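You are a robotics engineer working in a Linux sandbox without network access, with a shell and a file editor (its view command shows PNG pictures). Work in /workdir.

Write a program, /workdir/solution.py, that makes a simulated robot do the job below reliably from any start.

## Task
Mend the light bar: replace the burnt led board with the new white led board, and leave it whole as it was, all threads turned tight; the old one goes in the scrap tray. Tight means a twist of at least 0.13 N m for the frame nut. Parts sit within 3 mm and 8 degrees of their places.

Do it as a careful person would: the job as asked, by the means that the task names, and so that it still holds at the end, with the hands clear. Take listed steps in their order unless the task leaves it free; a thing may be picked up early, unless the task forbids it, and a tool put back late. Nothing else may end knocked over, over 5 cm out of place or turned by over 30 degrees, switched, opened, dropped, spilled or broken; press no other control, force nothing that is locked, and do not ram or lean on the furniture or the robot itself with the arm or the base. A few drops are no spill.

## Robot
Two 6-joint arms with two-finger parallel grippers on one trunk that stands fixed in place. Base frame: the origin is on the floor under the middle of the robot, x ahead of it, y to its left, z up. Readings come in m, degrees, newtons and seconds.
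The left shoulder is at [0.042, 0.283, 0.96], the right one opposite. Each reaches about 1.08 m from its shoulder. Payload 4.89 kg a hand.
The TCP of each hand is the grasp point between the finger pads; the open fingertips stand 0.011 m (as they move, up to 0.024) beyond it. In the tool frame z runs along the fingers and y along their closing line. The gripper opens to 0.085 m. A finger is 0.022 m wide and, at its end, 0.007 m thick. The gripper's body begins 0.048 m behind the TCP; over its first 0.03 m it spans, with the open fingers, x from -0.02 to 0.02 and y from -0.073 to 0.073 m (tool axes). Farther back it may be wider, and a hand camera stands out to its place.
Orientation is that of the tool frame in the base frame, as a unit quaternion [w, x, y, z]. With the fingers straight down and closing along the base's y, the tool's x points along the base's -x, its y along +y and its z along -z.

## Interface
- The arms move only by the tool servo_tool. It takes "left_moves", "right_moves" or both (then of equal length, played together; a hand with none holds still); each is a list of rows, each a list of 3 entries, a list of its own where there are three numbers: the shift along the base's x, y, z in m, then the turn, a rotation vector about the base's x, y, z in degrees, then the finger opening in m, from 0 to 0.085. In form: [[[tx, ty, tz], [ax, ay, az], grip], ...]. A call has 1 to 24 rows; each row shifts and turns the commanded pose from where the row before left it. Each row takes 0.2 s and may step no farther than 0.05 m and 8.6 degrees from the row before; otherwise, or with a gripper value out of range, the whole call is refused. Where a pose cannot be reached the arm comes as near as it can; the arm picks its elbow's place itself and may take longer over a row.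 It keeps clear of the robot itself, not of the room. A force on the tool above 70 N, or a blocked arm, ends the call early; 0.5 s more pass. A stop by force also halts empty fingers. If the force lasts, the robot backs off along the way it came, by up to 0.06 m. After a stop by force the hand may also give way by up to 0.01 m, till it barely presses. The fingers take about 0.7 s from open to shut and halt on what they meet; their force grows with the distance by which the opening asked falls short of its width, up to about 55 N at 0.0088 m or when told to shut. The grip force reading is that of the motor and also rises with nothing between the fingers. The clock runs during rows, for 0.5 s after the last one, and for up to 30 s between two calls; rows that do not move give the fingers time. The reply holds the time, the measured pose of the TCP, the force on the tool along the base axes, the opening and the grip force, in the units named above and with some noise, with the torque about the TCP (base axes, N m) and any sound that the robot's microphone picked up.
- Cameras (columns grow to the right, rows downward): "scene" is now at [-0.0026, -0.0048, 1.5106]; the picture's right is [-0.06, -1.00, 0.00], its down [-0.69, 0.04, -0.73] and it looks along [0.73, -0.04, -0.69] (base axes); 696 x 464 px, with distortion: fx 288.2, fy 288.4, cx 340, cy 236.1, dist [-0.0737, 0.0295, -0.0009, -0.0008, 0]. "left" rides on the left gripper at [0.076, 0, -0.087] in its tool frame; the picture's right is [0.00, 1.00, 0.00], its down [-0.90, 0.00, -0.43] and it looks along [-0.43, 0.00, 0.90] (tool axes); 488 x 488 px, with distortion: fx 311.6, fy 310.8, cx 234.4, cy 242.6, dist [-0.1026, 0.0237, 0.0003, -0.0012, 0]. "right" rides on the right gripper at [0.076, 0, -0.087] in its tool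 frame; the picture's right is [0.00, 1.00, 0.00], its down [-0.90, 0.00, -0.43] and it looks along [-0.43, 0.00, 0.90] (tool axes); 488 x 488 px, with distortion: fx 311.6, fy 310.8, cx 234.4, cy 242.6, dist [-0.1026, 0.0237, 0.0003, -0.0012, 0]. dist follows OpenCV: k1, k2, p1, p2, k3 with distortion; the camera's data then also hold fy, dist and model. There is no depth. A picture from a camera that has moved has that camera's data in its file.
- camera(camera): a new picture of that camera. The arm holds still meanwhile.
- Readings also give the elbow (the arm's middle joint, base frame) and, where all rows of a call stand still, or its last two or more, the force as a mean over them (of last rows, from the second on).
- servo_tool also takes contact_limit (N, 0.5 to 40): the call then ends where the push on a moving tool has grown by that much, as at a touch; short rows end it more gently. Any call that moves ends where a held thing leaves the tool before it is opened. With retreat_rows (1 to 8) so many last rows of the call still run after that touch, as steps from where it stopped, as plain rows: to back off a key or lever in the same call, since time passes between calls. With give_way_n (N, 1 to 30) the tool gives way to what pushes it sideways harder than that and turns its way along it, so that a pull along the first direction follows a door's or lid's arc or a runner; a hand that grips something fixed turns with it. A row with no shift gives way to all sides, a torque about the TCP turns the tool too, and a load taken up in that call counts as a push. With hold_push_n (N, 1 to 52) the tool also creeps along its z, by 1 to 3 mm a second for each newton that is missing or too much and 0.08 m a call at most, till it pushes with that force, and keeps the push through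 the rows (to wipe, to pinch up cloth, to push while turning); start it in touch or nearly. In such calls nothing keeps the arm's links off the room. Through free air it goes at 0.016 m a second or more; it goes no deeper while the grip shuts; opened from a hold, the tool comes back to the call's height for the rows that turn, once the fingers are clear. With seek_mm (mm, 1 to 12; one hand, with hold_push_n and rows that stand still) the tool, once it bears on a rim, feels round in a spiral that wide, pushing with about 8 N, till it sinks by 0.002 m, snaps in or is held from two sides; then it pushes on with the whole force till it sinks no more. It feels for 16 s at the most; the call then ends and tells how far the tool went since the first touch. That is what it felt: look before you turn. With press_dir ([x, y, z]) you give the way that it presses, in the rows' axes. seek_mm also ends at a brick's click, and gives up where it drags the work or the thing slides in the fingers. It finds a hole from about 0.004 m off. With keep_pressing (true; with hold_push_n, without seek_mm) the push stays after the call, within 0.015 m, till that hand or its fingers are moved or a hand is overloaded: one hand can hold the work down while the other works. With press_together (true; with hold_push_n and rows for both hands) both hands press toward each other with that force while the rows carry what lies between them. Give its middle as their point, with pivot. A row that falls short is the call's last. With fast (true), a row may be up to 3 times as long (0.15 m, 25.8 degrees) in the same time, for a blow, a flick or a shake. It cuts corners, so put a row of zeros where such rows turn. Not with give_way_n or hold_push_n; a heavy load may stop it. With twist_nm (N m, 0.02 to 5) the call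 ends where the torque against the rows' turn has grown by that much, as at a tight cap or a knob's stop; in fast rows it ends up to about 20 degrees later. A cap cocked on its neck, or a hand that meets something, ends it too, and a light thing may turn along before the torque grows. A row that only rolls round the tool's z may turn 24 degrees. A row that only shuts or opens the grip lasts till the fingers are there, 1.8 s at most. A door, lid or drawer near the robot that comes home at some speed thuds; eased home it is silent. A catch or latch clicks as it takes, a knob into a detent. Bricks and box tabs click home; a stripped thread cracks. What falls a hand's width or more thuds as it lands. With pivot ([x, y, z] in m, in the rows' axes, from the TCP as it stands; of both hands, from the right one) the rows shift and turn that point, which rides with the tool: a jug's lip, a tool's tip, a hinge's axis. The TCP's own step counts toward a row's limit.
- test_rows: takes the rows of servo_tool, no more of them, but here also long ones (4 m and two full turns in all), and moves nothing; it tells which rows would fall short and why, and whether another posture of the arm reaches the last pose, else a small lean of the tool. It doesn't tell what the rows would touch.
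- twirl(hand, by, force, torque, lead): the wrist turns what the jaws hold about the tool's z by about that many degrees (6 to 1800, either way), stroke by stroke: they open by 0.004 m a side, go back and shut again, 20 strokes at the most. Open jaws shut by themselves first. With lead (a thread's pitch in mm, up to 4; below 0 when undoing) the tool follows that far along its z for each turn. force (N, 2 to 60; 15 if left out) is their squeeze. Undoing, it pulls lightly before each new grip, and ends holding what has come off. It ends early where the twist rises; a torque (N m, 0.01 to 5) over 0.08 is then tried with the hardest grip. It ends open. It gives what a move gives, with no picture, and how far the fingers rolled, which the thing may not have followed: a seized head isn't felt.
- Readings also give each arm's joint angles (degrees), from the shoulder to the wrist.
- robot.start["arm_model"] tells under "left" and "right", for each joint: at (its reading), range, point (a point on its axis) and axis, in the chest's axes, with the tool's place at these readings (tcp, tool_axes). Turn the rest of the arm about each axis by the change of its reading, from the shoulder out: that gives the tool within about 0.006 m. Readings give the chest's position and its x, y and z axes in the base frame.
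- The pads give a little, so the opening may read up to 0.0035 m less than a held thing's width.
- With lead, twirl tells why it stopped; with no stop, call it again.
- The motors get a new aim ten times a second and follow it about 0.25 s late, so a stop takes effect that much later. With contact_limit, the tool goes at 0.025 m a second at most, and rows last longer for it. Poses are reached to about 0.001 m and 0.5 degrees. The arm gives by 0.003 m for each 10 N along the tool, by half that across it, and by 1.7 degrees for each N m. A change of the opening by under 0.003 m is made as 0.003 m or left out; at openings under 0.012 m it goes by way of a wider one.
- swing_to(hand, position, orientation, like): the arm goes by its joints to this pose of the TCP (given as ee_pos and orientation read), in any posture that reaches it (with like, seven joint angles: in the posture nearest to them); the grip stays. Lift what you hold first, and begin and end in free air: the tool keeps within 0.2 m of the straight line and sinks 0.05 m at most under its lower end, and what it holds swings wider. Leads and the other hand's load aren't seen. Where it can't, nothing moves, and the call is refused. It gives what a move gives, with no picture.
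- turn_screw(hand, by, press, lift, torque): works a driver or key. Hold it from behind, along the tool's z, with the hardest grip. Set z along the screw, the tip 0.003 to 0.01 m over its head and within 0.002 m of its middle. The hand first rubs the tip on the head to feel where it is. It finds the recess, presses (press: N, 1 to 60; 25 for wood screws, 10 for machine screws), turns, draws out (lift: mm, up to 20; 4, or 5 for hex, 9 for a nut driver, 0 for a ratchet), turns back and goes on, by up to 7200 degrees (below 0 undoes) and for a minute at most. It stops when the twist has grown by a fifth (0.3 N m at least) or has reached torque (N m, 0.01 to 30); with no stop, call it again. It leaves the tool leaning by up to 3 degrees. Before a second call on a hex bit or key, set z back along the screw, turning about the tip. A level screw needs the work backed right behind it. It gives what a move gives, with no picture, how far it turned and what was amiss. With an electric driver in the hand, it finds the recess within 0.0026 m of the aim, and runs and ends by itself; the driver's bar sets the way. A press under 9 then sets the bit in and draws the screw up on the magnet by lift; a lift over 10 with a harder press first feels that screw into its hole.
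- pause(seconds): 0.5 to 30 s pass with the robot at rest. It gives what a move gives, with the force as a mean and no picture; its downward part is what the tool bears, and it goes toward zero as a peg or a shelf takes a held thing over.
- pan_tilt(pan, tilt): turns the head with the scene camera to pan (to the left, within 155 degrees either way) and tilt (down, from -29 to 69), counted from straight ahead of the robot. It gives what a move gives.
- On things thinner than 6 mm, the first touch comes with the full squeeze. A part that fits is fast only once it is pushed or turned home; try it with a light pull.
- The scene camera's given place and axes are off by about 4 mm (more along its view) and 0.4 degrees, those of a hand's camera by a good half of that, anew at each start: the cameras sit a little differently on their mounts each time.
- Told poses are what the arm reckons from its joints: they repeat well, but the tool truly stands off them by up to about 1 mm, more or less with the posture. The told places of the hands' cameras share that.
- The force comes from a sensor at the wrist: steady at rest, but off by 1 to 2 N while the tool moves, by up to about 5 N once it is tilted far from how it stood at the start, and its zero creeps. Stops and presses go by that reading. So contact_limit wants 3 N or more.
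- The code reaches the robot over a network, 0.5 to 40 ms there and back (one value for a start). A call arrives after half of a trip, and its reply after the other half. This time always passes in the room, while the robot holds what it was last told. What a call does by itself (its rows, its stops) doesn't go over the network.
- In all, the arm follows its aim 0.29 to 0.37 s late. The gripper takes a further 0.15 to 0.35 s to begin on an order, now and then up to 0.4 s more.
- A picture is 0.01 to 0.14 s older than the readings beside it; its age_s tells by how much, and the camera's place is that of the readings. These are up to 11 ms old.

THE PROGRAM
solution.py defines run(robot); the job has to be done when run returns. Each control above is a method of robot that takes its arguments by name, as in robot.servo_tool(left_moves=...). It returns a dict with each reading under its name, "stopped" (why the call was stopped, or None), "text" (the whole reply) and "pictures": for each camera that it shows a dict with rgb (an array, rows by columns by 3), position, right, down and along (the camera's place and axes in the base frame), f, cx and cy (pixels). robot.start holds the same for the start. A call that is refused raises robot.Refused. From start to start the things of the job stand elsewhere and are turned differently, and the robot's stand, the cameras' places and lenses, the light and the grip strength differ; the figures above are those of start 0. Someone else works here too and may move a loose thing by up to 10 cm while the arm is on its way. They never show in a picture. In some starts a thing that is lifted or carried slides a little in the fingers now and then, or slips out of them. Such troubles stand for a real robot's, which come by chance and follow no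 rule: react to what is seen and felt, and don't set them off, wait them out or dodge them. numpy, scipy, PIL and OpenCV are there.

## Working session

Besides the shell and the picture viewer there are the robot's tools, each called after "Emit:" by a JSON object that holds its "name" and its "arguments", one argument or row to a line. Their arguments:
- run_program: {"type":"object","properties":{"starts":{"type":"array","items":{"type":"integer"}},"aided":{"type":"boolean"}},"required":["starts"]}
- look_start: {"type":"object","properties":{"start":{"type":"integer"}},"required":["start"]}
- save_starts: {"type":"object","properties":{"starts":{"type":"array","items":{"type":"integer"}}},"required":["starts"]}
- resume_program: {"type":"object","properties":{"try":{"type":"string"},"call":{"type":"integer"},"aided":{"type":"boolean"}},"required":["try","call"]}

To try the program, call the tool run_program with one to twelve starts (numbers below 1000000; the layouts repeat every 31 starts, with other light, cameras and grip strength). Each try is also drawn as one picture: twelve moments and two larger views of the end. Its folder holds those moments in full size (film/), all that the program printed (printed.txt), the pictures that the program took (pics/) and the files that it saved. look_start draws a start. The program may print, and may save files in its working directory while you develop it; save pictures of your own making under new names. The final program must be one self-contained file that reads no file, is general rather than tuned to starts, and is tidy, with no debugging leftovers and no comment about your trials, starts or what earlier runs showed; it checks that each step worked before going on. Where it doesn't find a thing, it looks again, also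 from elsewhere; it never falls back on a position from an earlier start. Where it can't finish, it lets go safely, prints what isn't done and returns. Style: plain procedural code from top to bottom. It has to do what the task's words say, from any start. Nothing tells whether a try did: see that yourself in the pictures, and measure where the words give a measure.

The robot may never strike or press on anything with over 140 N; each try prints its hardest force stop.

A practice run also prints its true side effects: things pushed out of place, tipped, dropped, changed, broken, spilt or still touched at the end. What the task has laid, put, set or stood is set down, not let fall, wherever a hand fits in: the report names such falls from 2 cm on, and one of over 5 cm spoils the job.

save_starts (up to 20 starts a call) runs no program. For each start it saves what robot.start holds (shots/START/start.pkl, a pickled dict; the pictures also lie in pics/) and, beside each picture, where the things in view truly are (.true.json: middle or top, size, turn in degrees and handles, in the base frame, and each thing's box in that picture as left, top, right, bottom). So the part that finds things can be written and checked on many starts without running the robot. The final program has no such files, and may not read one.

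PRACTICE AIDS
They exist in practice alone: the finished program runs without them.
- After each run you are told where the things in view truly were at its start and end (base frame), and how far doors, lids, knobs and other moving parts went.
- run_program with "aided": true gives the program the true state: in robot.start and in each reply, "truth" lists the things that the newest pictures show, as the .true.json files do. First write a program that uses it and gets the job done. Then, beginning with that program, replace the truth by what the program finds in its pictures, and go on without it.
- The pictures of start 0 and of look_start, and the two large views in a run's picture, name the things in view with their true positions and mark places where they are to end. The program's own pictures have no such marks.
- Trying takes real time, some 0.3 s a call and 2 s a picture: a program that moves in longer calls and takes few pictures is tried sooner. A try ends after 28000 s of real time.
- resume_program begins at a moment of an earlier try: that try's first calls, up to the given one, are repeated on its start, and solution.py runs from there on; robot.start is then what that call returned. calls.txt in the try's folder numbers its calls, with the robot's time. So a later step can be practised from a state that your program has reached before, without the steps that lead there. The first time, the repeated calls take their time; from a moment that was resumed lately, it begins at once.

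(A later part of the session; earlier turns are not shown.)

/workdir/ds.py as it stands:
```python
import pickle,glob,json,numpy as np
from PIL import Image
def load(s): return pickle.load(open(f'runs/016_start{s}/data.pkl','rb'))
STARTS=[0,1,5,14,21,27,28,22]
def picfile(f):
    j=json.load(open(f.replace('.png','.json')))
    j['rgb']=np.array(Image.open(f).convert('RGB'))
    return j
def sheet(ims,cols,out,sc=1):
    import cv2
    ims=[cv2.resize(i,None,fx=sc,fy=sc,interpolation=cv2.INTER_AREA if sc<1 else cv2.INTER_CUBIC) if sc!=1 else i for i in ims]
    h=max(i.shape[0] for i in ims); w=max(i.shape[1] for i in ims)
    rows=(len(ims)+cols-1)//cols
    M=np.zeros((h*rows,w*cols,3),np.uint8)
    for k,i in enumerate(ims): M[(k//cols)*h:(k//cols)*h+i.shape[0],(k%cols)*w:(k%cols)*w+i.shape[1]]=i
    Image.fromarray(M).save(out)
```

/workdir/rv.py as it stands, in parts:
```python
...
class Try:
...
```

```bash
cd /workdir && awk '/===== put_on frame/{f=1} f' runs/018_start21/log.txt | cut -c1-200 | head -24; grep -A12 '#156' runs/018_start3/log.txt | cut -c1-180 | head -16;  grep -B8 -A14 '#221 .*STOP' runs/018_start6/log.txt | cut -c1-180
```

```text
#233 613.4 ===== put_on frame
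#233 613.4 grasp frame left 0.00 92.01 50.18
#234 615.6       . l 4  [821.00 50.50 840.90] e [0.50 -0.20 0.10] op 72.00 F [0.20 -0.10 0.10] Tz 0.01 el 48.20  
#236 616.6 measure bar 0.80 0.93 [0.8207 0.0385 0.7603 h89.7 t0.0] err [-0.33 -0.49 0.27] dyaw -0.3 tilt 0
#237 619.6       . l 11  [725.90 292.80 827.90] e [0.30 -0.00 0.10] op 72.00 F [0.10 -0.30 0.30] Tz 0.01 el 90.60  
#239 620.6 sight frame 0.81 0.92 1.00 [0.7256 0.2808 0.7607 h89.9 t0.0] err [0.59 0.82 0.68] dyaw -0.1 tilt 0
#240 621.8       . l 2  [725.90 292.40 808.40] e [0.30 -0.40 0.20] op 72.00 F [-0.40 0.00 0.10] Tz 0.01 el 91.20  
#241 623.8       . l 7 {'contact_limit': 5} [725.80 292.70 783.20] e [0.20 -0.10 0.00] op 72.00 F [0.50 0.00 0.50] Tz 0.00 el 91.90  
#242 625.5       . l 1  [725.80 292.70 783.20] e [0.20 -0.10 0.00] op 56.10 F [0.00 0.10 0.90] Tz 0.02 el 91.90  
#243 628.5       . l 12 {'contact_limit': 8} [725.80 292.90 829.70] e [0.20 0.10 0.10] op 56.10 F [0.60 -0.20 -1.10] Tz -0.02 el 90.50  
#244 632.2       . l 15  [820.50 57.30 836.10] e [-0.20 6.80 7.10] op 56.40 F [-8.70 20.70 13.50] Tz 0.46 el 50.20  
#246 633.2 sight frame 0.74 0.93 0.94 [0.8214 0.0452 0.8121 h90.6 t2.8] err [0.30 0.41 1.07] dyaw 0.6 tilt 4
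#246 633.2    slid [-0.43 -0.31 -1.37 -0.07 3.31 -0.32]
#247 634.2       . l 1  [821.40 56.20 836.70] e [1.00 6.70 5.80] op 56.40 F [-4.80 19.10 10.50] Tz 0.57 el 47.30  
#249 635.2 sight frame 0.75 0.91 0.92 [0.8224 0.0451 0.8132 h90.4 t2.5] err [1.29 0.26 2.18] dyaw 0.4 tilt 4
#249 635.2    slid [-0.39 -0.15 1.06 -0.08 2.99 -0.26]
#250 636.1       . l 1  [820.20 47.50 836.10] e [-0.00 -1.10 5.70] op 56.40 F [-3.30 1.30 11.10] Tz -0.03 el 44.70  
#252 637.1 sight frame 0.75 0.94 0.92 [0.8209 0.0372 0.8119 h89.8 t1.8] err [0.82 0.38 1.89] dyaw 0.8 tilt 5
#252 637.1    slid [-0.08 0.10 -0.30 -0.04 1.38 -0.08]
#253 638.2       . l 1  [820.10 47.10 836.00] e [-0.20 -1.00 5.60] op 56.40 F [-3.90 1.20 10.70] Tz -0.02 el 44.20  
#254 639.2       . l 1 {'contact_limit': 3.5} [820.10 47.10 836.20] e  op 56.40 F [-1.10 -1.30 1.90] Tz -0.05 el 44.00 STOP stopped in row 1 (left hand): the force on the tool changed by as much as wa
#255 640.3       . l 16 {'contact_limit': 3.5} [820.00 47.70 836.40] e  op 56.40 F [-0.70 -0.30 0.50] Tz -0.02 el 43.50 STOP stopped in row 3 (left hand): the force on the tool changed by as much as w
#255 640.3 lowered 28.64 [3.53 -0.39 -28.42 -0.59 -0.14 0.17]
#256 641.3       . l 2  [820.40 47.70 836.50] e [0.10 -0.40 5.50] op 56.40 F [-4.80 -0.20 10.00] Tz 0.00 el 42.80  
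#156 509.6       . l 7 {'contact_limit': 8} [919.40 202.70 835.50] e  op 28.10 F [0.30 0.10 0.10] Tz 0.01 el 32.40 STOP stopped in row 7 (left hand): the held thing left the tool; 
#156 509.6 LOST diffuser
#157 510.7       . l 1  [919.40 202.70 835.70] e [0.00 0.00 0.20] op 56.80 F [0.40 0.20 0.00] Tz 0.01 el 32.40  
#158 512.6       . l 6  [919.50 202.60 880.40] e [0.10 -0.10 -0.10] op 56.80 F [0.50 0.00 0.00] Tz 0.02 el 28.20  
#159 516.9       . l 15  [786.00 430.60 978.10] e [0.60 0.40 -0.20] op 85.10 F [0.60 -0.20 -0.40] Tz 0.02 el 70.80  
#161 518.0 free diffuser [0.8254 0.4302 0.7583 h89.9 t0.0] 0.71
#161 518.0 free diffuser [0.9204 0.4301 0.7583 h89.9 t0.0] 1.00
#161 518.0 grasp diffuser left 0.00 32.39 45.51
#162 522.3       . l 15  [919.60 202.80 880.00] e [0.20 0.10 -0.50] op 56.40 F [0.40 0.40 0.10] Tz 0.01 el 27.60  
#164 523.3 sight diffuser 0.94 0.98 1.00 [0.9187 0.1903 0.7791 h90.0 t0.0] err [-0.27 0.27 -0.86] dyaw 0.0 tilt 0
#164 523.3 grasp diffuser left 0.00 34.14 45.51
#165 525.0       . l 4  [919.00 202.90 853.00] e [0.30 0.60 -0.20] op 56.40 F [0.40 0.00 -0.20] Tz 0.01 el 30.50  
#167 526.1 sight diffuser 0.96 0.98 1.00 [0.9189 0.1904 0.7786 h90.0 t0.0] err [-0.13 0.43 -1.40] dyaw 0.0 tilt 0
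#168 527.5       . l 2  [919.30 202.70 832.20] e [0.40 0.30 -0.40] op 56.40 F [0.40 -0.10 0.20] Tz 0.03 el 32.10  
#211 579.2       . r 21  [499.60 -449.90 1049.90] e [-0.40 0.10 -0.10] op 29.90 F [-0.70 -0.20 0.10] Tz 0.00 el 111.60  
#212 583.3       . l 17  [869.60 101.40 842.40] e [-0.00 -0.00 -1.20] op 56.40 F [0.30 0.20 -0.60] Tz 0.00 el 39.30  
#214 584.3 measure bar 0.78 0.88 [0.8690 0.0890 0.7593 h89.9 t0.0] err [0.02 -1.06 -0.66] dyaw -0.1 tilt 0
#215 587.1       . l 10  [869.20 341.70 833.10] e [-0.40 0.50 -0.80] op 56.40 F [0.30 0.10 -0.30] Tz 0.02 el 59.00  
#217 588.1 sight diffuser 1.00 0.99 1.00 [0.8696 0.3293 0.7597 h90.2 t0.0] err [0.63 0.31 -0.26] dyaw 0.2 tilt 0
#218 589.4       . l 2  [869.80 341.60 813.30] e [0.20 0.30 -0.50] op 56.40 F [0.00 -0.20 0.20] Tz 0.02 el 59.70  
#219 591.5       . l 7 {'contact_limit': 5} [869.80 341.80 787.60] e [0.20 0.50 -1.20] op 56.40 F [0.10 0.10 -0.10] Tz 0.01 el 60.60  
#220 593.6       . l 1  [869.70 341.80 787.70] e [0.10 0.50 -1.10] op 38.10 F [-0.40 0.40 0.50] Tz -0.07 el 60.60  
#221 595.9       . l 12 {'contact_limit': 8} [869.70 341.80 824.40] e  op 33.30 F [0.10 0.20 -0.90] Tz 0.00 el 59.40 STOP stopped in row 10 (left hand): the held thing left the too
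#221 595.9 LOST diffuser
#222 597.4       . l 1  [869.80 341.90 824.40] e [0.10 0.10 0.00] op 56.10 F [0.00 0.30 -0.70] Tz -0.01 el 59.40  
#223 599.2       . l 6  [869.40 342.00 869.40] e [-0.30 0.20 0.00] op 56.10 F [0.30 0.30 -0.50] Tz 0.00 el 57.10  
#223 599.2 grasp diffuser left 0.00 59.47 41.29
#224 601.9       . l 10  [868.70 100.70 843.90] e [-0.30 -0.30 0.50] op 56.10 F [0.30 0.20 -0.50] Tz 0.01 el 39.60  
#226 602.9 measure bar 0.73 0.88 [0.8690 0.0891 0.7592 h89.9 t0.0] err [0.05 -0.90 -0.80] dyaw -0.1 tilt 0
#227 605.8       . l 10  [869.80 341.90 868.90] e [0.10 0.10 -0.50] op 56.10 F [0.20 0.10 -0.20] Tz -0.01 el 57.00  
#229 606.8 sight diffuser 0.41 0.73 1.00 [0.8740 0.3288 0.7948 h90.2 t0.0] err [5.03 -2.16 34.75] dyaw 0.2 tilt 0
#229 606.8 search diffuser
#229 606.8 sight diffuser 1.00 0.99 1.00 [0.8693 0.3307 0.7598 h90.2 t0.0] err [0.33 -0.28 -0.15] dyaw 0.2 tilt 0
#229 606.8 grasp diffuser left 0.00 60.65 41.29
#230 609.5       . l 5  [869.40 342.80 834.10] e [0.10 0.10 0.20] op 56.10 F [0.30 -0.20 0.30] Tz 0.01 el 59.00  
#232 610.6 sight diffuser 1.00 0.99 1.00 [0.8695 0.3307 0.7598 h90.1 t0.0] err [0.48 -0.31 -0.15] dyaw 0.1 tilt 0
#233 611.9       . l 2  [869.70 342.80 814.30] e [0.20 0.10 0.40] op 56.10 F [0.20 -0.30 0.10] Tz 0.01 el 59.80  
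```

```bash
cd /workdir && cat > pv.py <<'E'
"""pv.py TRY n n n ... : sheet of the logged views -> o.png"""
import sys
from rv import *
S=Try('runs/'+sys.argv[1]); ims=[]
for n in map(int,sys.argv[2:]):
    p=picfile(S.files[n]); im=(255*(p['rgb']/255)**.75).astype(np.uint8).copy()
    cv2.putText(im,str(n),(5,20),0,.7,(255,255,0),2); ims.append(im)
sheet(ims,min(3,len(ims)),'o.png',1)
E
python3 pv.py 018_start21 236 239 246 249 252; python3 - <<'E'
import pickle
S=pickle.load(open('/workdir/runs/018_start21/shots.pkl','rb'))
for n in (236,239,246,249,252):
    print(n,[(t['name'][-8:],t['centre'],t['yaw'],t['tilt'],t['foot_top_z']) for t in S[n]['truth'] if t['name'] in('clamp frame','opal diffuser','light bar housing','light bar board')])
E
```

```text
236 [('diffuser', [0.82, 0.038, 0.791], -90.0, 0, [0.78, 0.802]), ('mp frame', [0.725, 0.28, 0.765], -90.0, 0, [0.76, 0.77]), (' housing', [0.821, 0.039, 0.779], -90.0, 0, [0.76, 0.798]), ('ar board', [0.775, 0.04, 0.759], -90.0, 0, [0.75, 0.768])]
239 [('diffuser', [0.82, 0.038, 0.791], -90.0, 0, [0.78, 0.802]), ('mp frame', [0.725, 0.28, 0.765], -90.0, 0, [0.76, 0.77]), ('ar board', [0.775, 0.04, 0.759], -90.0, 0, [0.75, 0.768]), (' housing', [0.821, 0.039, 0.779], -90.0, 0, [0.76, 0.798])]
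246 [('diffuser', [0.864, -0.022, 0.802], -91.0, 38, [0.778, 0.827]), ('mp frame', [0.821, 0.045, 0.816], -90.0, 4, [0.806, 0.825]), (' housing', [0.856, -0.02, 0.793], -91.0, 38, [0.761, 0.826]), ('ar board', [0.797, -0.018, 0.759], -91.0, 0, [0.75, 0.768])]
249 [('diffuser', [0.864, -0.022, 0.802], -91.0, 39, [0.778, 0.827]), ('mp frame', [0.821, 0.045, 0.816], -90.0, 4, [0.807, 0.825]), (' housing', [0.856, -0.02, 0.794], -91.0, 39, [0.761, 0.826]), ('ar board', [0.797, -0.019, 0.759], -91.0, 0, [0.75, 0.768])]
252 [('diffuser', [0.865, -0.021, 0.801], -91.0, 42, [0.776, 0.826]), ('mp frame', [0.82, 0.037, 0.815], -91.0, 5, [0.807, 0.824]), (' housing', [0.856, -0.02, 0.793], -91.0, 42, [0.76, 0.826]), ('ar board', [0.797, -0.019, 0.759], -91.0, 0, [0.75, 0.768])]
```

View /workdir/o.png

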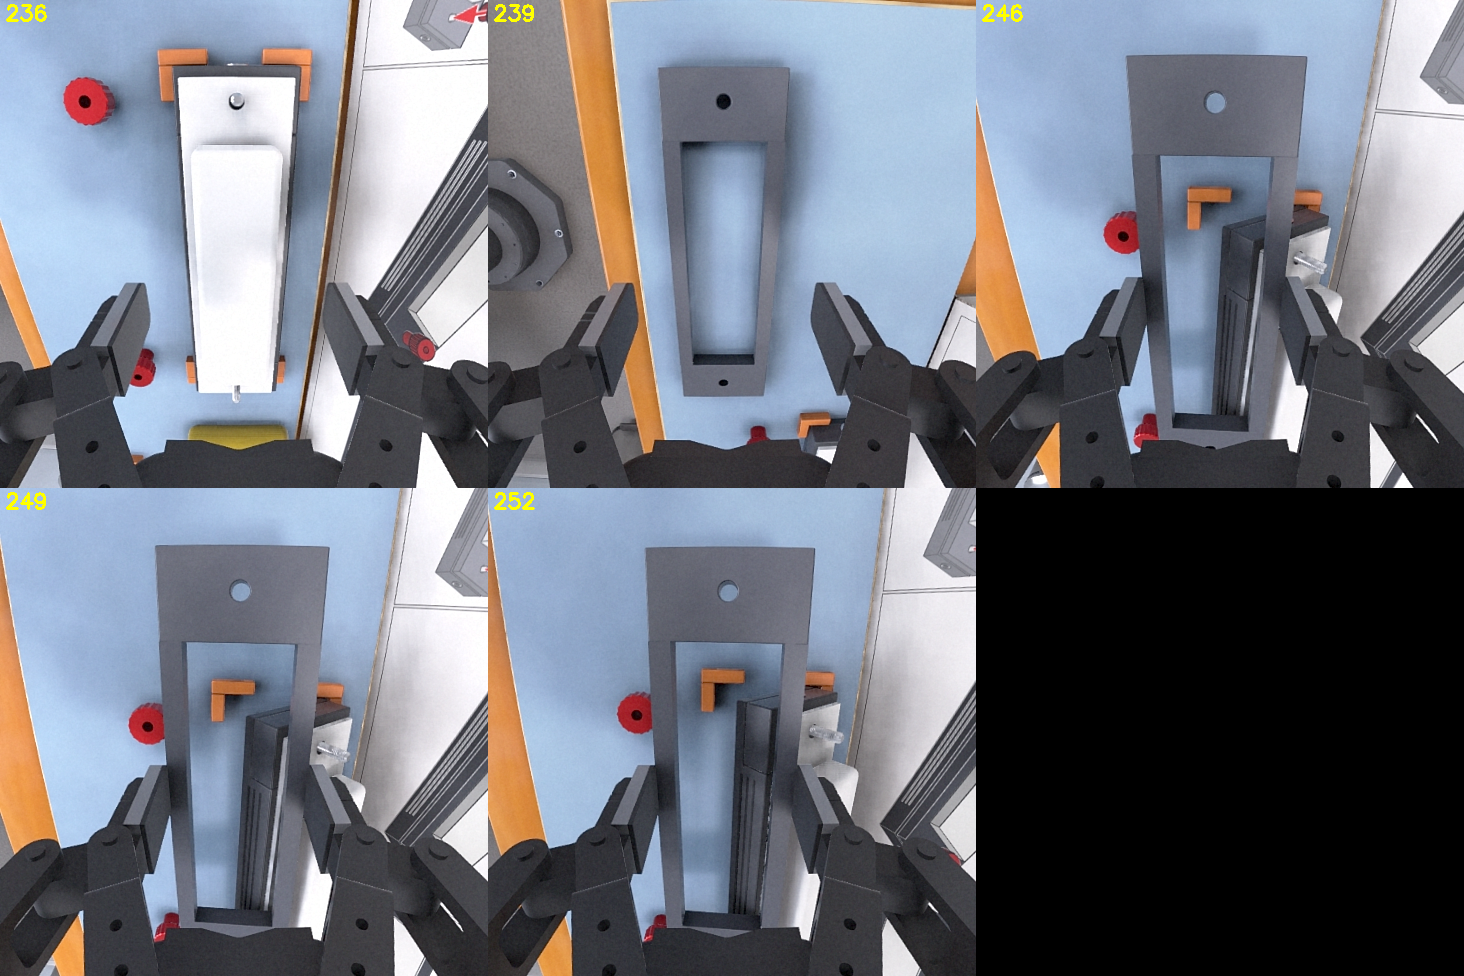

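```bash
cd /workdir && head -5 runs/018_start0/calls.txt | cut -c1-200; grep -n -E ' (83[0-9]|84[0-9]|85[0-9])\.[0-9]' runs/018_start0/calls.txt | cut -c1-200; for s in 24 8; do grep -B3 -m1 'strokes' runs/018_start$s/log.txt | cut -c1-160; done
```

```text
1 2.5 s servo_tool
2 5.0 s servo_tool
3 5.0 s camera
4 9.2 s servo_tool
5 10.2 s pause
298:298 833.2 s servo_tool
299:299 839.9 s servo_tool
300:300 845.7 s servo_tool
301:301 851.5 s servo_tool
302:302 852.5 s pause
303:303 853.5 s pause
304:304 854.5 s pause
305:305 855.5 s pause
306:306 856.8 s servo_tool
307:307 857.8 s pause
308:308 858.8 s pause
309:309 859.8 s pause
#287 793.8       . l 24 {'twist_nm': 0.08} [771.70 224.40 830.60] e [0.10 -0.40 -0.00] op 20.00 F [0.00 0.10 0.50] Tz 0.03 el 78.50  
#288 800.6       . l 24 {'twist_nm': 0.08} [771.80 224.30 830.80] e [0.20 -0.50 0.20] op 20.80 F [-0.10 0.80 0.50] Tz 0.03 el 78.30  
#289 806.4       . l 24 {'twist_nm': 0.08} [771.80 224.60 831.10] e  op 20.00 F [-0.30 0.60 -0.10] Tz 0.00 el 78.20 STOP stopped in row 18 (left hand): the torq
#289 806.4 strokes 22
#282 814.9       . l 24 {'twist_nm': 0.08} [870.60 75.80 828.00] e [0.10 -0.30 -0.40] op 20.90 F [0.40 -0.20 0.50] Tz 0.03 el 35.90  
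#283 821.6       . l 24 {'twist_nm': 0.08} [870.60 75.80 828.00] e [0.10 -0.30 -0.40] op 19.90 F [0.80 0.50 0.80] Tz 0.04 el 36.00  
#284 827.4       . l 24 {'twist_nm': 0.08} [870.10 75.50 828.90] e  op 20.90 F [0.70 -0.10 0.90] Tz -0.07 el 35.90 STOP stopped in row 18 (left hand): the torqu
#284 827.4 strokes 22
```

```bash
cd /workdir && cat > solution.py <<'E'
import numpy as np
def run(robot):
    out=[]
    p0=np.array(robot.start['left_ee_pos'])
    def yaw(r):
        t=[t for t in r.get('truth') or [] if t['name']=='frame nut' and np.hypot(*(np.array(t['centre'][:2])-p0[:2]))<.02]
        h=[t for t in r.get('truth') or [] if t['name']=='light bar housing']
        return (t[0]['yaw'],t[0]['centre'][2]) if t else None, h[0]['yaw'] if h else None
    def go(n,step,g,tag='',**k):
        r=robot.servo_tool(left_moves=[[[0,0,0],[0,0,step],g]]*n,**k)
        out.append(f"{tag} n{n} step{step} g{g} t{r['time_s']} Tz {r['left_wrist_torque'][2]} j {r['left_joint angles'][-1]} op {r['left_opening']} ff {r['left_finger_force']} {yaw(r)} {(r['stopped'] or '')[:30]} {[l for l in r['text'].split(chr(10)) if 'crack' in l or 'sound' in l]}")
        return r
    def regrip(g,back):
        go(1,0,.029,'open'); go(int(back/10),10,.029,'back'); r=robot.camera(camera='left'); out.append(f'pic {yaw(r)}'); go(1,0,g,'grip')
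    regrip(0.0,90)
    for k in range(22): go(1,-4,0.0)
    regrip(0.0,90)
    for k in range(4): go(2,-4,0.0,'20dps')
    regrip(0.0,30)
    for k in range(6): go(1,2,0.0,'undo')
    regrip(0.0,10)
    for k in range(6): go(2,-8,0.0,'40dps')
    regrip(0.0,90)
    for k in range(3): go(4,-8,0.0,'40dps long')
    regrip(0.0,90)
    for k in range(3): go(3,-20,0.0,'100dps')
    regrip(0.0,180)
    for k in range(12): go(1,3,0.0,'undo')
    open('log.txt','w').write('\n'.join(out))
E
```

```text
(no output)
```

Emit:
{"name": "resume_program", "arguments": {
  "try": "018_start24",
  "call": 288,
  "aided": true
}}

```text
start 24: the program ran to its end; ended at 883 s after 84 calls; force stops 0; side effects: lightbar nut0 is still touched; picture: runs/019_start24/film.png
truly, at the start (base frame, m): white led board middle [0.638, -0.215, 0.768], turned -89.0 degrees; opal diffuser middle [0.77, 0.14, 0.791], turned -90.0 degrees; clamp frame middle [0.77, 0.14, 0.788], turned -90.0 degrees; frame nut middle [0.77, 0.226, 0.803], turned -90.0 degrees; frame nut middle [0.77, 0.054, 0.803], turned -90.0 degrees; lightbar scrap top [0.761, -0.095, 0.764], turned 93.0 degrees; mug middle [0.93, 0.55, 0.797], turned -30.0 degrees; sticky notes middle [0.92, 0.41, 0.755], turned -97.0 degrees; rechargeable battery middle [0.875, 0.635, 0.775], turned -90.0 degrees; scrap tray middle [0.761, -0.095, 0.773], turned 93.0 degrees; light bar housing middle [0.77, 0.14, 0.779], turned -90.0 degrees; light bar board middle [0.725, 0.14, 0.759], turned -90.0 degrees; rechargeable battery middle [0.875, 0.67, 0.775], turned -90.0 degrees; right spring contact middle [0.879, 0.744, 0.824], slid to -0.0 (shut 0.0, open 0.004); light bar leaflet middle [0.926, 0.14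, 0.883], turned -90.0 degrees; left spring contact middle [0.879, 0.766, 0.824], slid to -0.0 (shut 0.0, open 0.004)
truly, at the end (base frame, m): opal diffuser middle [0.77, 0.138, 0.791], turned -91.0 degrees; clamp frame middle [0.77, 0.138, 0.788], turned -90.0 degrees; frame nut middle [0.771, 0.225, 0.803], turned 108.0 degrees; frame nut middle [0.702, 0.054, 0.77], turned -65.0 degrees; burnt led board middle [0.761, -0.094, 0.771], turned -87.0 degrees; lightbar scrap top [0.761, -0.095, 0.764], turned 93.0 degrees; light bar housing middle [0.77, 0.139, 0.779], turned -90.0 degrees; light bar board middle [0.725, 0.139, 0.759], turned -90.0 degrees; light bar leaflet middle [0.926, 0.14, 0.883], turned -90.0 degrees; sticky notes middle [0.92, 0.41, 0.755], turned -97.0 degrees; scrap tray middle [0.761, -0.095, 0.773], turned 93.0 degrees; keyboard middle [1.1, 0.14, 0.763], turned -88.0 degrees; mug middle [0.93, 0.55, 0.797], turned -30.0 degrees; near video light middle [1.1, 0.48, 0.926], turned -65.0 degrees; computer mouse middle [1.0, -0.135, 0.769], turned -84.0 degrees
truly, parts that move: right spring contact slides from 0 (shut) to 4 (open) mm: -0 at the start, -0 to -0 on the way, -0 at the end; left spring contact slides from 0 (shut) to 4 (open) mm: -0 at the start, -0 to -0 on the way, -0 at the end; near light switch turns from -12 (shut) to 12 (open) degrees: 12 at the start, 12 to 12 on the way, 12 at the end; near dimmer dial turns from -120 (shut) to 120 (open) degrees: 0 at the start, 0 to 0 on the way, 0 at the end; right clamp knob turns from 0 (shut) to 120 (open) degrees: 0 at the start, 0 to 0 on the way, 0 at the end
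```

```bash
cd /workdir && python3 - <<'E'
import re
o=[]
for l in open('runs/019_start24/log.txt'):
    m=re.match(r'(.*?) n(\d+) step(\S+) g\S+ t(\S+) Tz (\S+) j (\S+) op (\S+) ff (\S+) \(\((\S+), (\S+)\), (\S+)\) (.*)',l)
    if not m: o.append('\n'+l.strip()+'\n'); continue
    tag,n,st,t,tz,j,op,ff,y,z,h,rest=m.groups()
    if tag in('open','back'): o.append(f'{tag}:{tz},y{y[:-2]}') ; continue
    o.append(f"{tag if tag=='grip' else ''}{'ff'+ff if tag=='grip' else ''}[{int(n)*int(st)} T{tz} y{y[:-2]} h{h[:-2]} {op[3:]}]{rest.replace('[]','').strip()}")
print(' '.join(o))
E
```

```text
open:0.03,y173 back:0.03,y173 
pic ((173.0, 0.803), -90.0)
 gripff29.7[0 T0.03 y173 h-90 2] [-4 T0.05 y169 h-90 2] [-4 T0.06 y165 h-90 2] [-4 T0.07 y161 h-90 2] [-4 T0.05 y157 h-90 2] [-4 T0.05 y153 h-90 2] [-4 T0.07 y149 h-90 2] [-4 T0.09 y145 h-90 2] [-4 T0.09 y141 h-90 2] [-4 T0.12 y137 h-90 2] [-4 T0.13 y133 h-90 2] [-4 T0.14 y130 h-90 2] [-4 T0.17 y127 h-90 2] [-4 T0.16 y123 h-90 2] [-4 T0.18 y120 h-90 2] [-4 T0.28 y117 h-90 2] [-4 T0.25 y114 h-90 204] [-4 T0.3 y110 h-90 204] [-4 T0.29 y109 h-90 204] [-4 T0.25 y109 h-90 208] [-4 T0.21 y109 h-90 208] [-4 T0.18 y109 h-90 208] [-4 T0.13 y108 h-90 208] open:0.03,y109 back:0.02,y109 
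pic ((109.0, 0.803), -90.0)
 gripff29.7[0 T0.07 y108 h-90 204] [-8 T0.18 y108 h-90 208] [-8 T0.11 y108 h-90 208] [-8 T0.06 y108 h-90 204] [-8 T0.12 y108 h-90 2] open:0.03,y108 back:0.03,y108 
pic ((108.0, 0.803), -90.0)
 gripff29.9[0 T0.06 y108 h-90 204] [2 T0.07 y108 h-90 204] [2 T0.01 y108 h-90 2] [2 T-0.1 y108 h-90 2] [2 T-0.09 y108 h-90 2] [2 T-0.19 y109 h-90 2] [2 T-0.21 y110 h-90 204] open:0.03,y110 back:0.03,y110 
pic ((110.0, 0.803), -90.0)
 gripff30.3[0 T0.04 y110 h-90 208] [-16 T0.25 y110 h-90 2] [-16 T0.19 y109 h-90 208] [-16 T0.03 y109 h-90 2] [-16 T0.22 y108 h-90 208] [-16 T0.04 y108 h-90 204] [-16 T0.29 y108 h-90 204] open:0.04,y108 back:0.03,y108 
pic ((108.0, 0.803), -90.0)
 gripff29.4[0 T0.0 y108 h-90 208] [-32 T0.12 y108 h-90 208] [-32 T0.19 y107 h-90 208] [-32 T0.25 y107 h-90 208] open:0.04,y107 back:0.04,y107 
pic ((107.0, 0.803), -90.0)
 gripff29.9[0 T0.01 y107 h-90 204] [-60 T0.15 y107 h-90 208] [-60 T0.27 y106 h-91 204] [-60 T0.04 y106 h-91 204] open:0.03,y106 back:0.02,y106 
pic ((106.0, 0.803), -91.0)
 gripff30.1[0 T-0.01 y106 h-91 204] [3 T-0.17 y106 h-91 208] [3 T-0.13 y106 h-90 208] [3 T-0.15 y107 h-90 208] [3 T-0.1 y107 h-90 208] [3 T-0.08 y107 h-90 208] [3 T-0.03 y107 h-90 208] [3 T0.01 y107 h-90 208] [3 T0.02 y107 h-90 204] [3 T0.06 y107 h-90 204] [3 T-0.05 y107 h-90 2] [3 T-0.15 y107 h-90 2] [3 T-0.21 y108 h-90 204]
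```

```bash
cd /workdir
cat > moved.py <<'E'
import pickle,glob,sys,numpy as np
for d in sorted(glob.glob(f'runs/{sys.argv[1]}_start*'),key=lambda d:int(d.split('start')[1])):
    S=pickle.load(open(d+'/shots.pkl','rb')); last={}; o=[]
    for n in sorted(S):
        for t in S[n]['truth']:
            if t['name'] in('white led board','scrap tray','light bar housing','light bar leaflet') and 'centre' in t:
                c=np.array(t['centre'])
                if t['name'] in last and np.linalg.norm(c-last[t['name']])>.006 and n<int(sys.argv[2]) and S[n]['held']!='white board' and not (t['name']=='white led board' and abs(c[2]-.773)<.002 and t['tilt']<2 and np.linalg.norm(c[:2]-S[n]['bar'][:2,3])<.005): o.append((n,t['name'],np.round(c-last[t['name']],3).tolist()))
                last[t['name']]=c
    print(d,o[:4])
E
python3 moved.py 018 240; for s in 0 2 3 6 8 13 14 20 21 24 27 28; do echo -n "$s: "; grep -h -E ' grasp ' runs/018_start$s/log.txt | head -10 | awk '{printf "%s%s/%d/%d ", substr($(NF-3),1,1), int($(NF-2)), $(NF-1), $NF}'; echo; grep -h 'sight white board' runs/018_start$s/log.txt | head -2 | cut -d' ' -f6- ; done
```

```text
runs/018_start0 []
runs/018_start2 []
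runs/018_start3 []
runs/018_start6 []
runs/018_start8 []
runs/018_start13 []
runs/018_start14 []
runs/018_start20 []
runs/018_start21 []
runs/018_start24 []
runs/018_start27 []
runs/018_start28 []
0: l0/63/79 l0/41/61 l0/56/93 l0/56/72 r5/29/69 l0/36/55 l0/73/56 l0/93/57 l0/79/63 l0/63/63 
0.97 0.96 0.66 [0.7168 -0.1701 0.7682 h90.0 t0.0] err [-0.17 -0.14 -0.33] dyaw -0.0 tilt 0
0.98 0.95 0.97 [0.7169 -0.1709 0.7681 h89.7 t0.0] err [-0.08 -0.86 -0.43] dyaw -0.3 tilt 0
2: l0/58/75 l0/30/54 l0/50/91 l0/50/71 r0/33/66 r0/89/33 l0/71/50 l0/92/50 l0/75/58 l0/58/58 
0.99 0.97 0.79 [0.7175 -0.2197 0.7668 h89.7 t0.0] err [0.48 0.33 -1.72] dyaw -0.3 tilt 0
1.00 0.95 0.97 [0.7177 -0.2203 0.7675 h89.8 t0.0] err [0.71 -0.29 -0.98] dyaw -0.2 tilt 0
3: l0/39/62 l7/34/43 l0/33/72 l0/33/45 l0/32/45 l0/34/45 l25/67/28 l0/59/32 l0/45/33 l0/72/34 
0.06 0.43 0.96 [0.9260 -0.0636 0.7602 h166.4 t0.0] err [143.95 -102.64 -0.29] dyaw 76.4 tilt 0
0.08 0.40 0.95 [0.9207 -0.0252 0.7553 h160.4 t0.0] err [138.72 -64.17 -5.16] dyaw 70.4 tilt 0
6: l0/48/68 l7/36/42 l0/41/83 l0/40/60 r15/27/73 r15/53/27 l0/60/41 l0/59/41 l0/60/41 l0/83/41 
0.04 0.50 0.93 [0.8583 -0.2028 0.7600 h159.1 t0.0] err [9.26 -147.82 -0.48] dyaw -16.9 tilt 0
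0.09 0.45 0.90 [0.8567 -0.1720 0.7587 h-5.1 t0.0] err [7.65 -117.02 -1.76] dyaw -1.1 tilt 0
8: l0/35/58 r0/38/61 l10/31/81 l10/31/58 r5/34/62 r10/65/42 l10/58/31 l10/82/31 l0/58/35 l0/35/35 
0.94 0.97 0.94 [0.7919 -0.2105 0.7639 h90.5 t16.5] err [-0.20 -0.56 -1.89] dyaw 0.5 tilt 15
0.99 0.97 0.97 [0.7921 -0.2100 0.7639 h90.4 t16.6] err [-0.05 0.01 -1.88] dyaw 0.4 tilt 15
13: l0/34/59 l13/37/44 l5/29/73 l5/29/45 l5/35/53 l25/20/62 l5/45/29 l5/73/30 l0/59/35 l0/34/34 
0.10 0.61 0.46 [0.9036 0.0996 0.7577 h-4.7 t0.0] err [77.57 287.63 -7.79] dyaw 87.3 tilt 7
0.03 0.56 0.35 [0.9060 0.1175 0.7586 h32.5 t0.0] err [80.00 305.51 -6.92] dyaw -55.5 tilt 7
14: l0/63/79 l0/41/61 l0/56/93 l0/56/73 r5/29/68 l10/61/40 l0/73/56 l0/93/56 l0/80/62 l0/63/62 
0.06 0.52 0.94 [0.8282 -0.1671 0.7589 h7.4 t0.0] err [146.21 -48.12 -3.63] dyaw -74.6 tilt 17
0.08 0.47 0.85 [0.8239 -0.1272 0.7566 h39.8 t0.0] err [141.87 -8.23 -5.85] dyaw -42.2 tilt 17
20: l0/58/75 r0/48/67 l0/50/91 l0/50/71 r0/33/72 r0/94/33 l0/71/49 l0/91/50 l0/75/58 l0/58/58 
0.09 0.53 0.81 [0.8067 -0.2337 0.7580 h22.7 t0.0] err [127.71 -47.69 -2.49] dyaw -71.3 tilt 0
0.09 0.49 0.83 [0.8053 -0.1955 0.7573 h36.7 t0.0] err [126.28 -9.49 -3.16] dyaw -57.3 tilt 0
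21: l0/58/75 r0/48/67 l0/50/91 l0/50/71 r0/33/66 l5/35/40 l0/71/49 l0/92/50 
0.08 0.53 0.81 [0.8251 -0.2152 0.7596 h23.4 t0.0] err [133.07 16.82 -5.90] dyaw -49.6 tilt 17
0.10 0.49 0.82 [0.8236 -0.1776 0.7575 h39.5 t0.0] err [131.61 54.39 -7.98] dyaw -33.5 tilt 17
24: l0/77/92 l0/62/78 l0/73/103 l0/73/84 l0/72/41 r5/109/34 l0/84/73 l0/103/73 l0/92/77 l0/77/77 
0.09 0.53 0.80 [0.7624 -0.0947 0.7620 h25.6 t0.0] err [124.42 120.32 0.51] dyaw -65.4 tilt 7
0.08 0.47 0.84 [0.7598 -0.0568 0.7600 h42.7 t0.0] err [121.82 158.19 -1.48] dyaw -48.3 tilt 7
27: l0/43/64 r0/29/54 l0/32/81 l0/32/58 r10/31/69 r10/89/31 l0/58/32 l0/81/33 l0/64/43 l0/42/43 
0.97 0.95 0.93 [0.7671 -0.2195 0.7675 h89.6 t0.0] err [0.09 0.50 -0.98] dyaw -0.4 tilt 0
0.98 0.93 1.00 [0.7673 -0.2203 0.7676 h89.7 t0.0] err [0.35 -0.28 -0.92] dyaw -0.3 tilt 0
28: l0/66/83 l0/49/68 l0/61/94 l0/61/74 l10/72/30 l5/33/66 l0/73/61 l0/94/62 l0/83/66 l0/66/66 
0.07 0.49 0.85 [0.8258 -0.1174 0.7581 h18.0 t0.0] err [118.85 56.59 -8.42] dyaw -89.0 tilt 7
0.07 0.43 0.80 [0.8204 -0.0778 0.7579 h-0.6 t0.0] err [113.42 96.16 -8.58] dyaw 72.4 tilt 7
```

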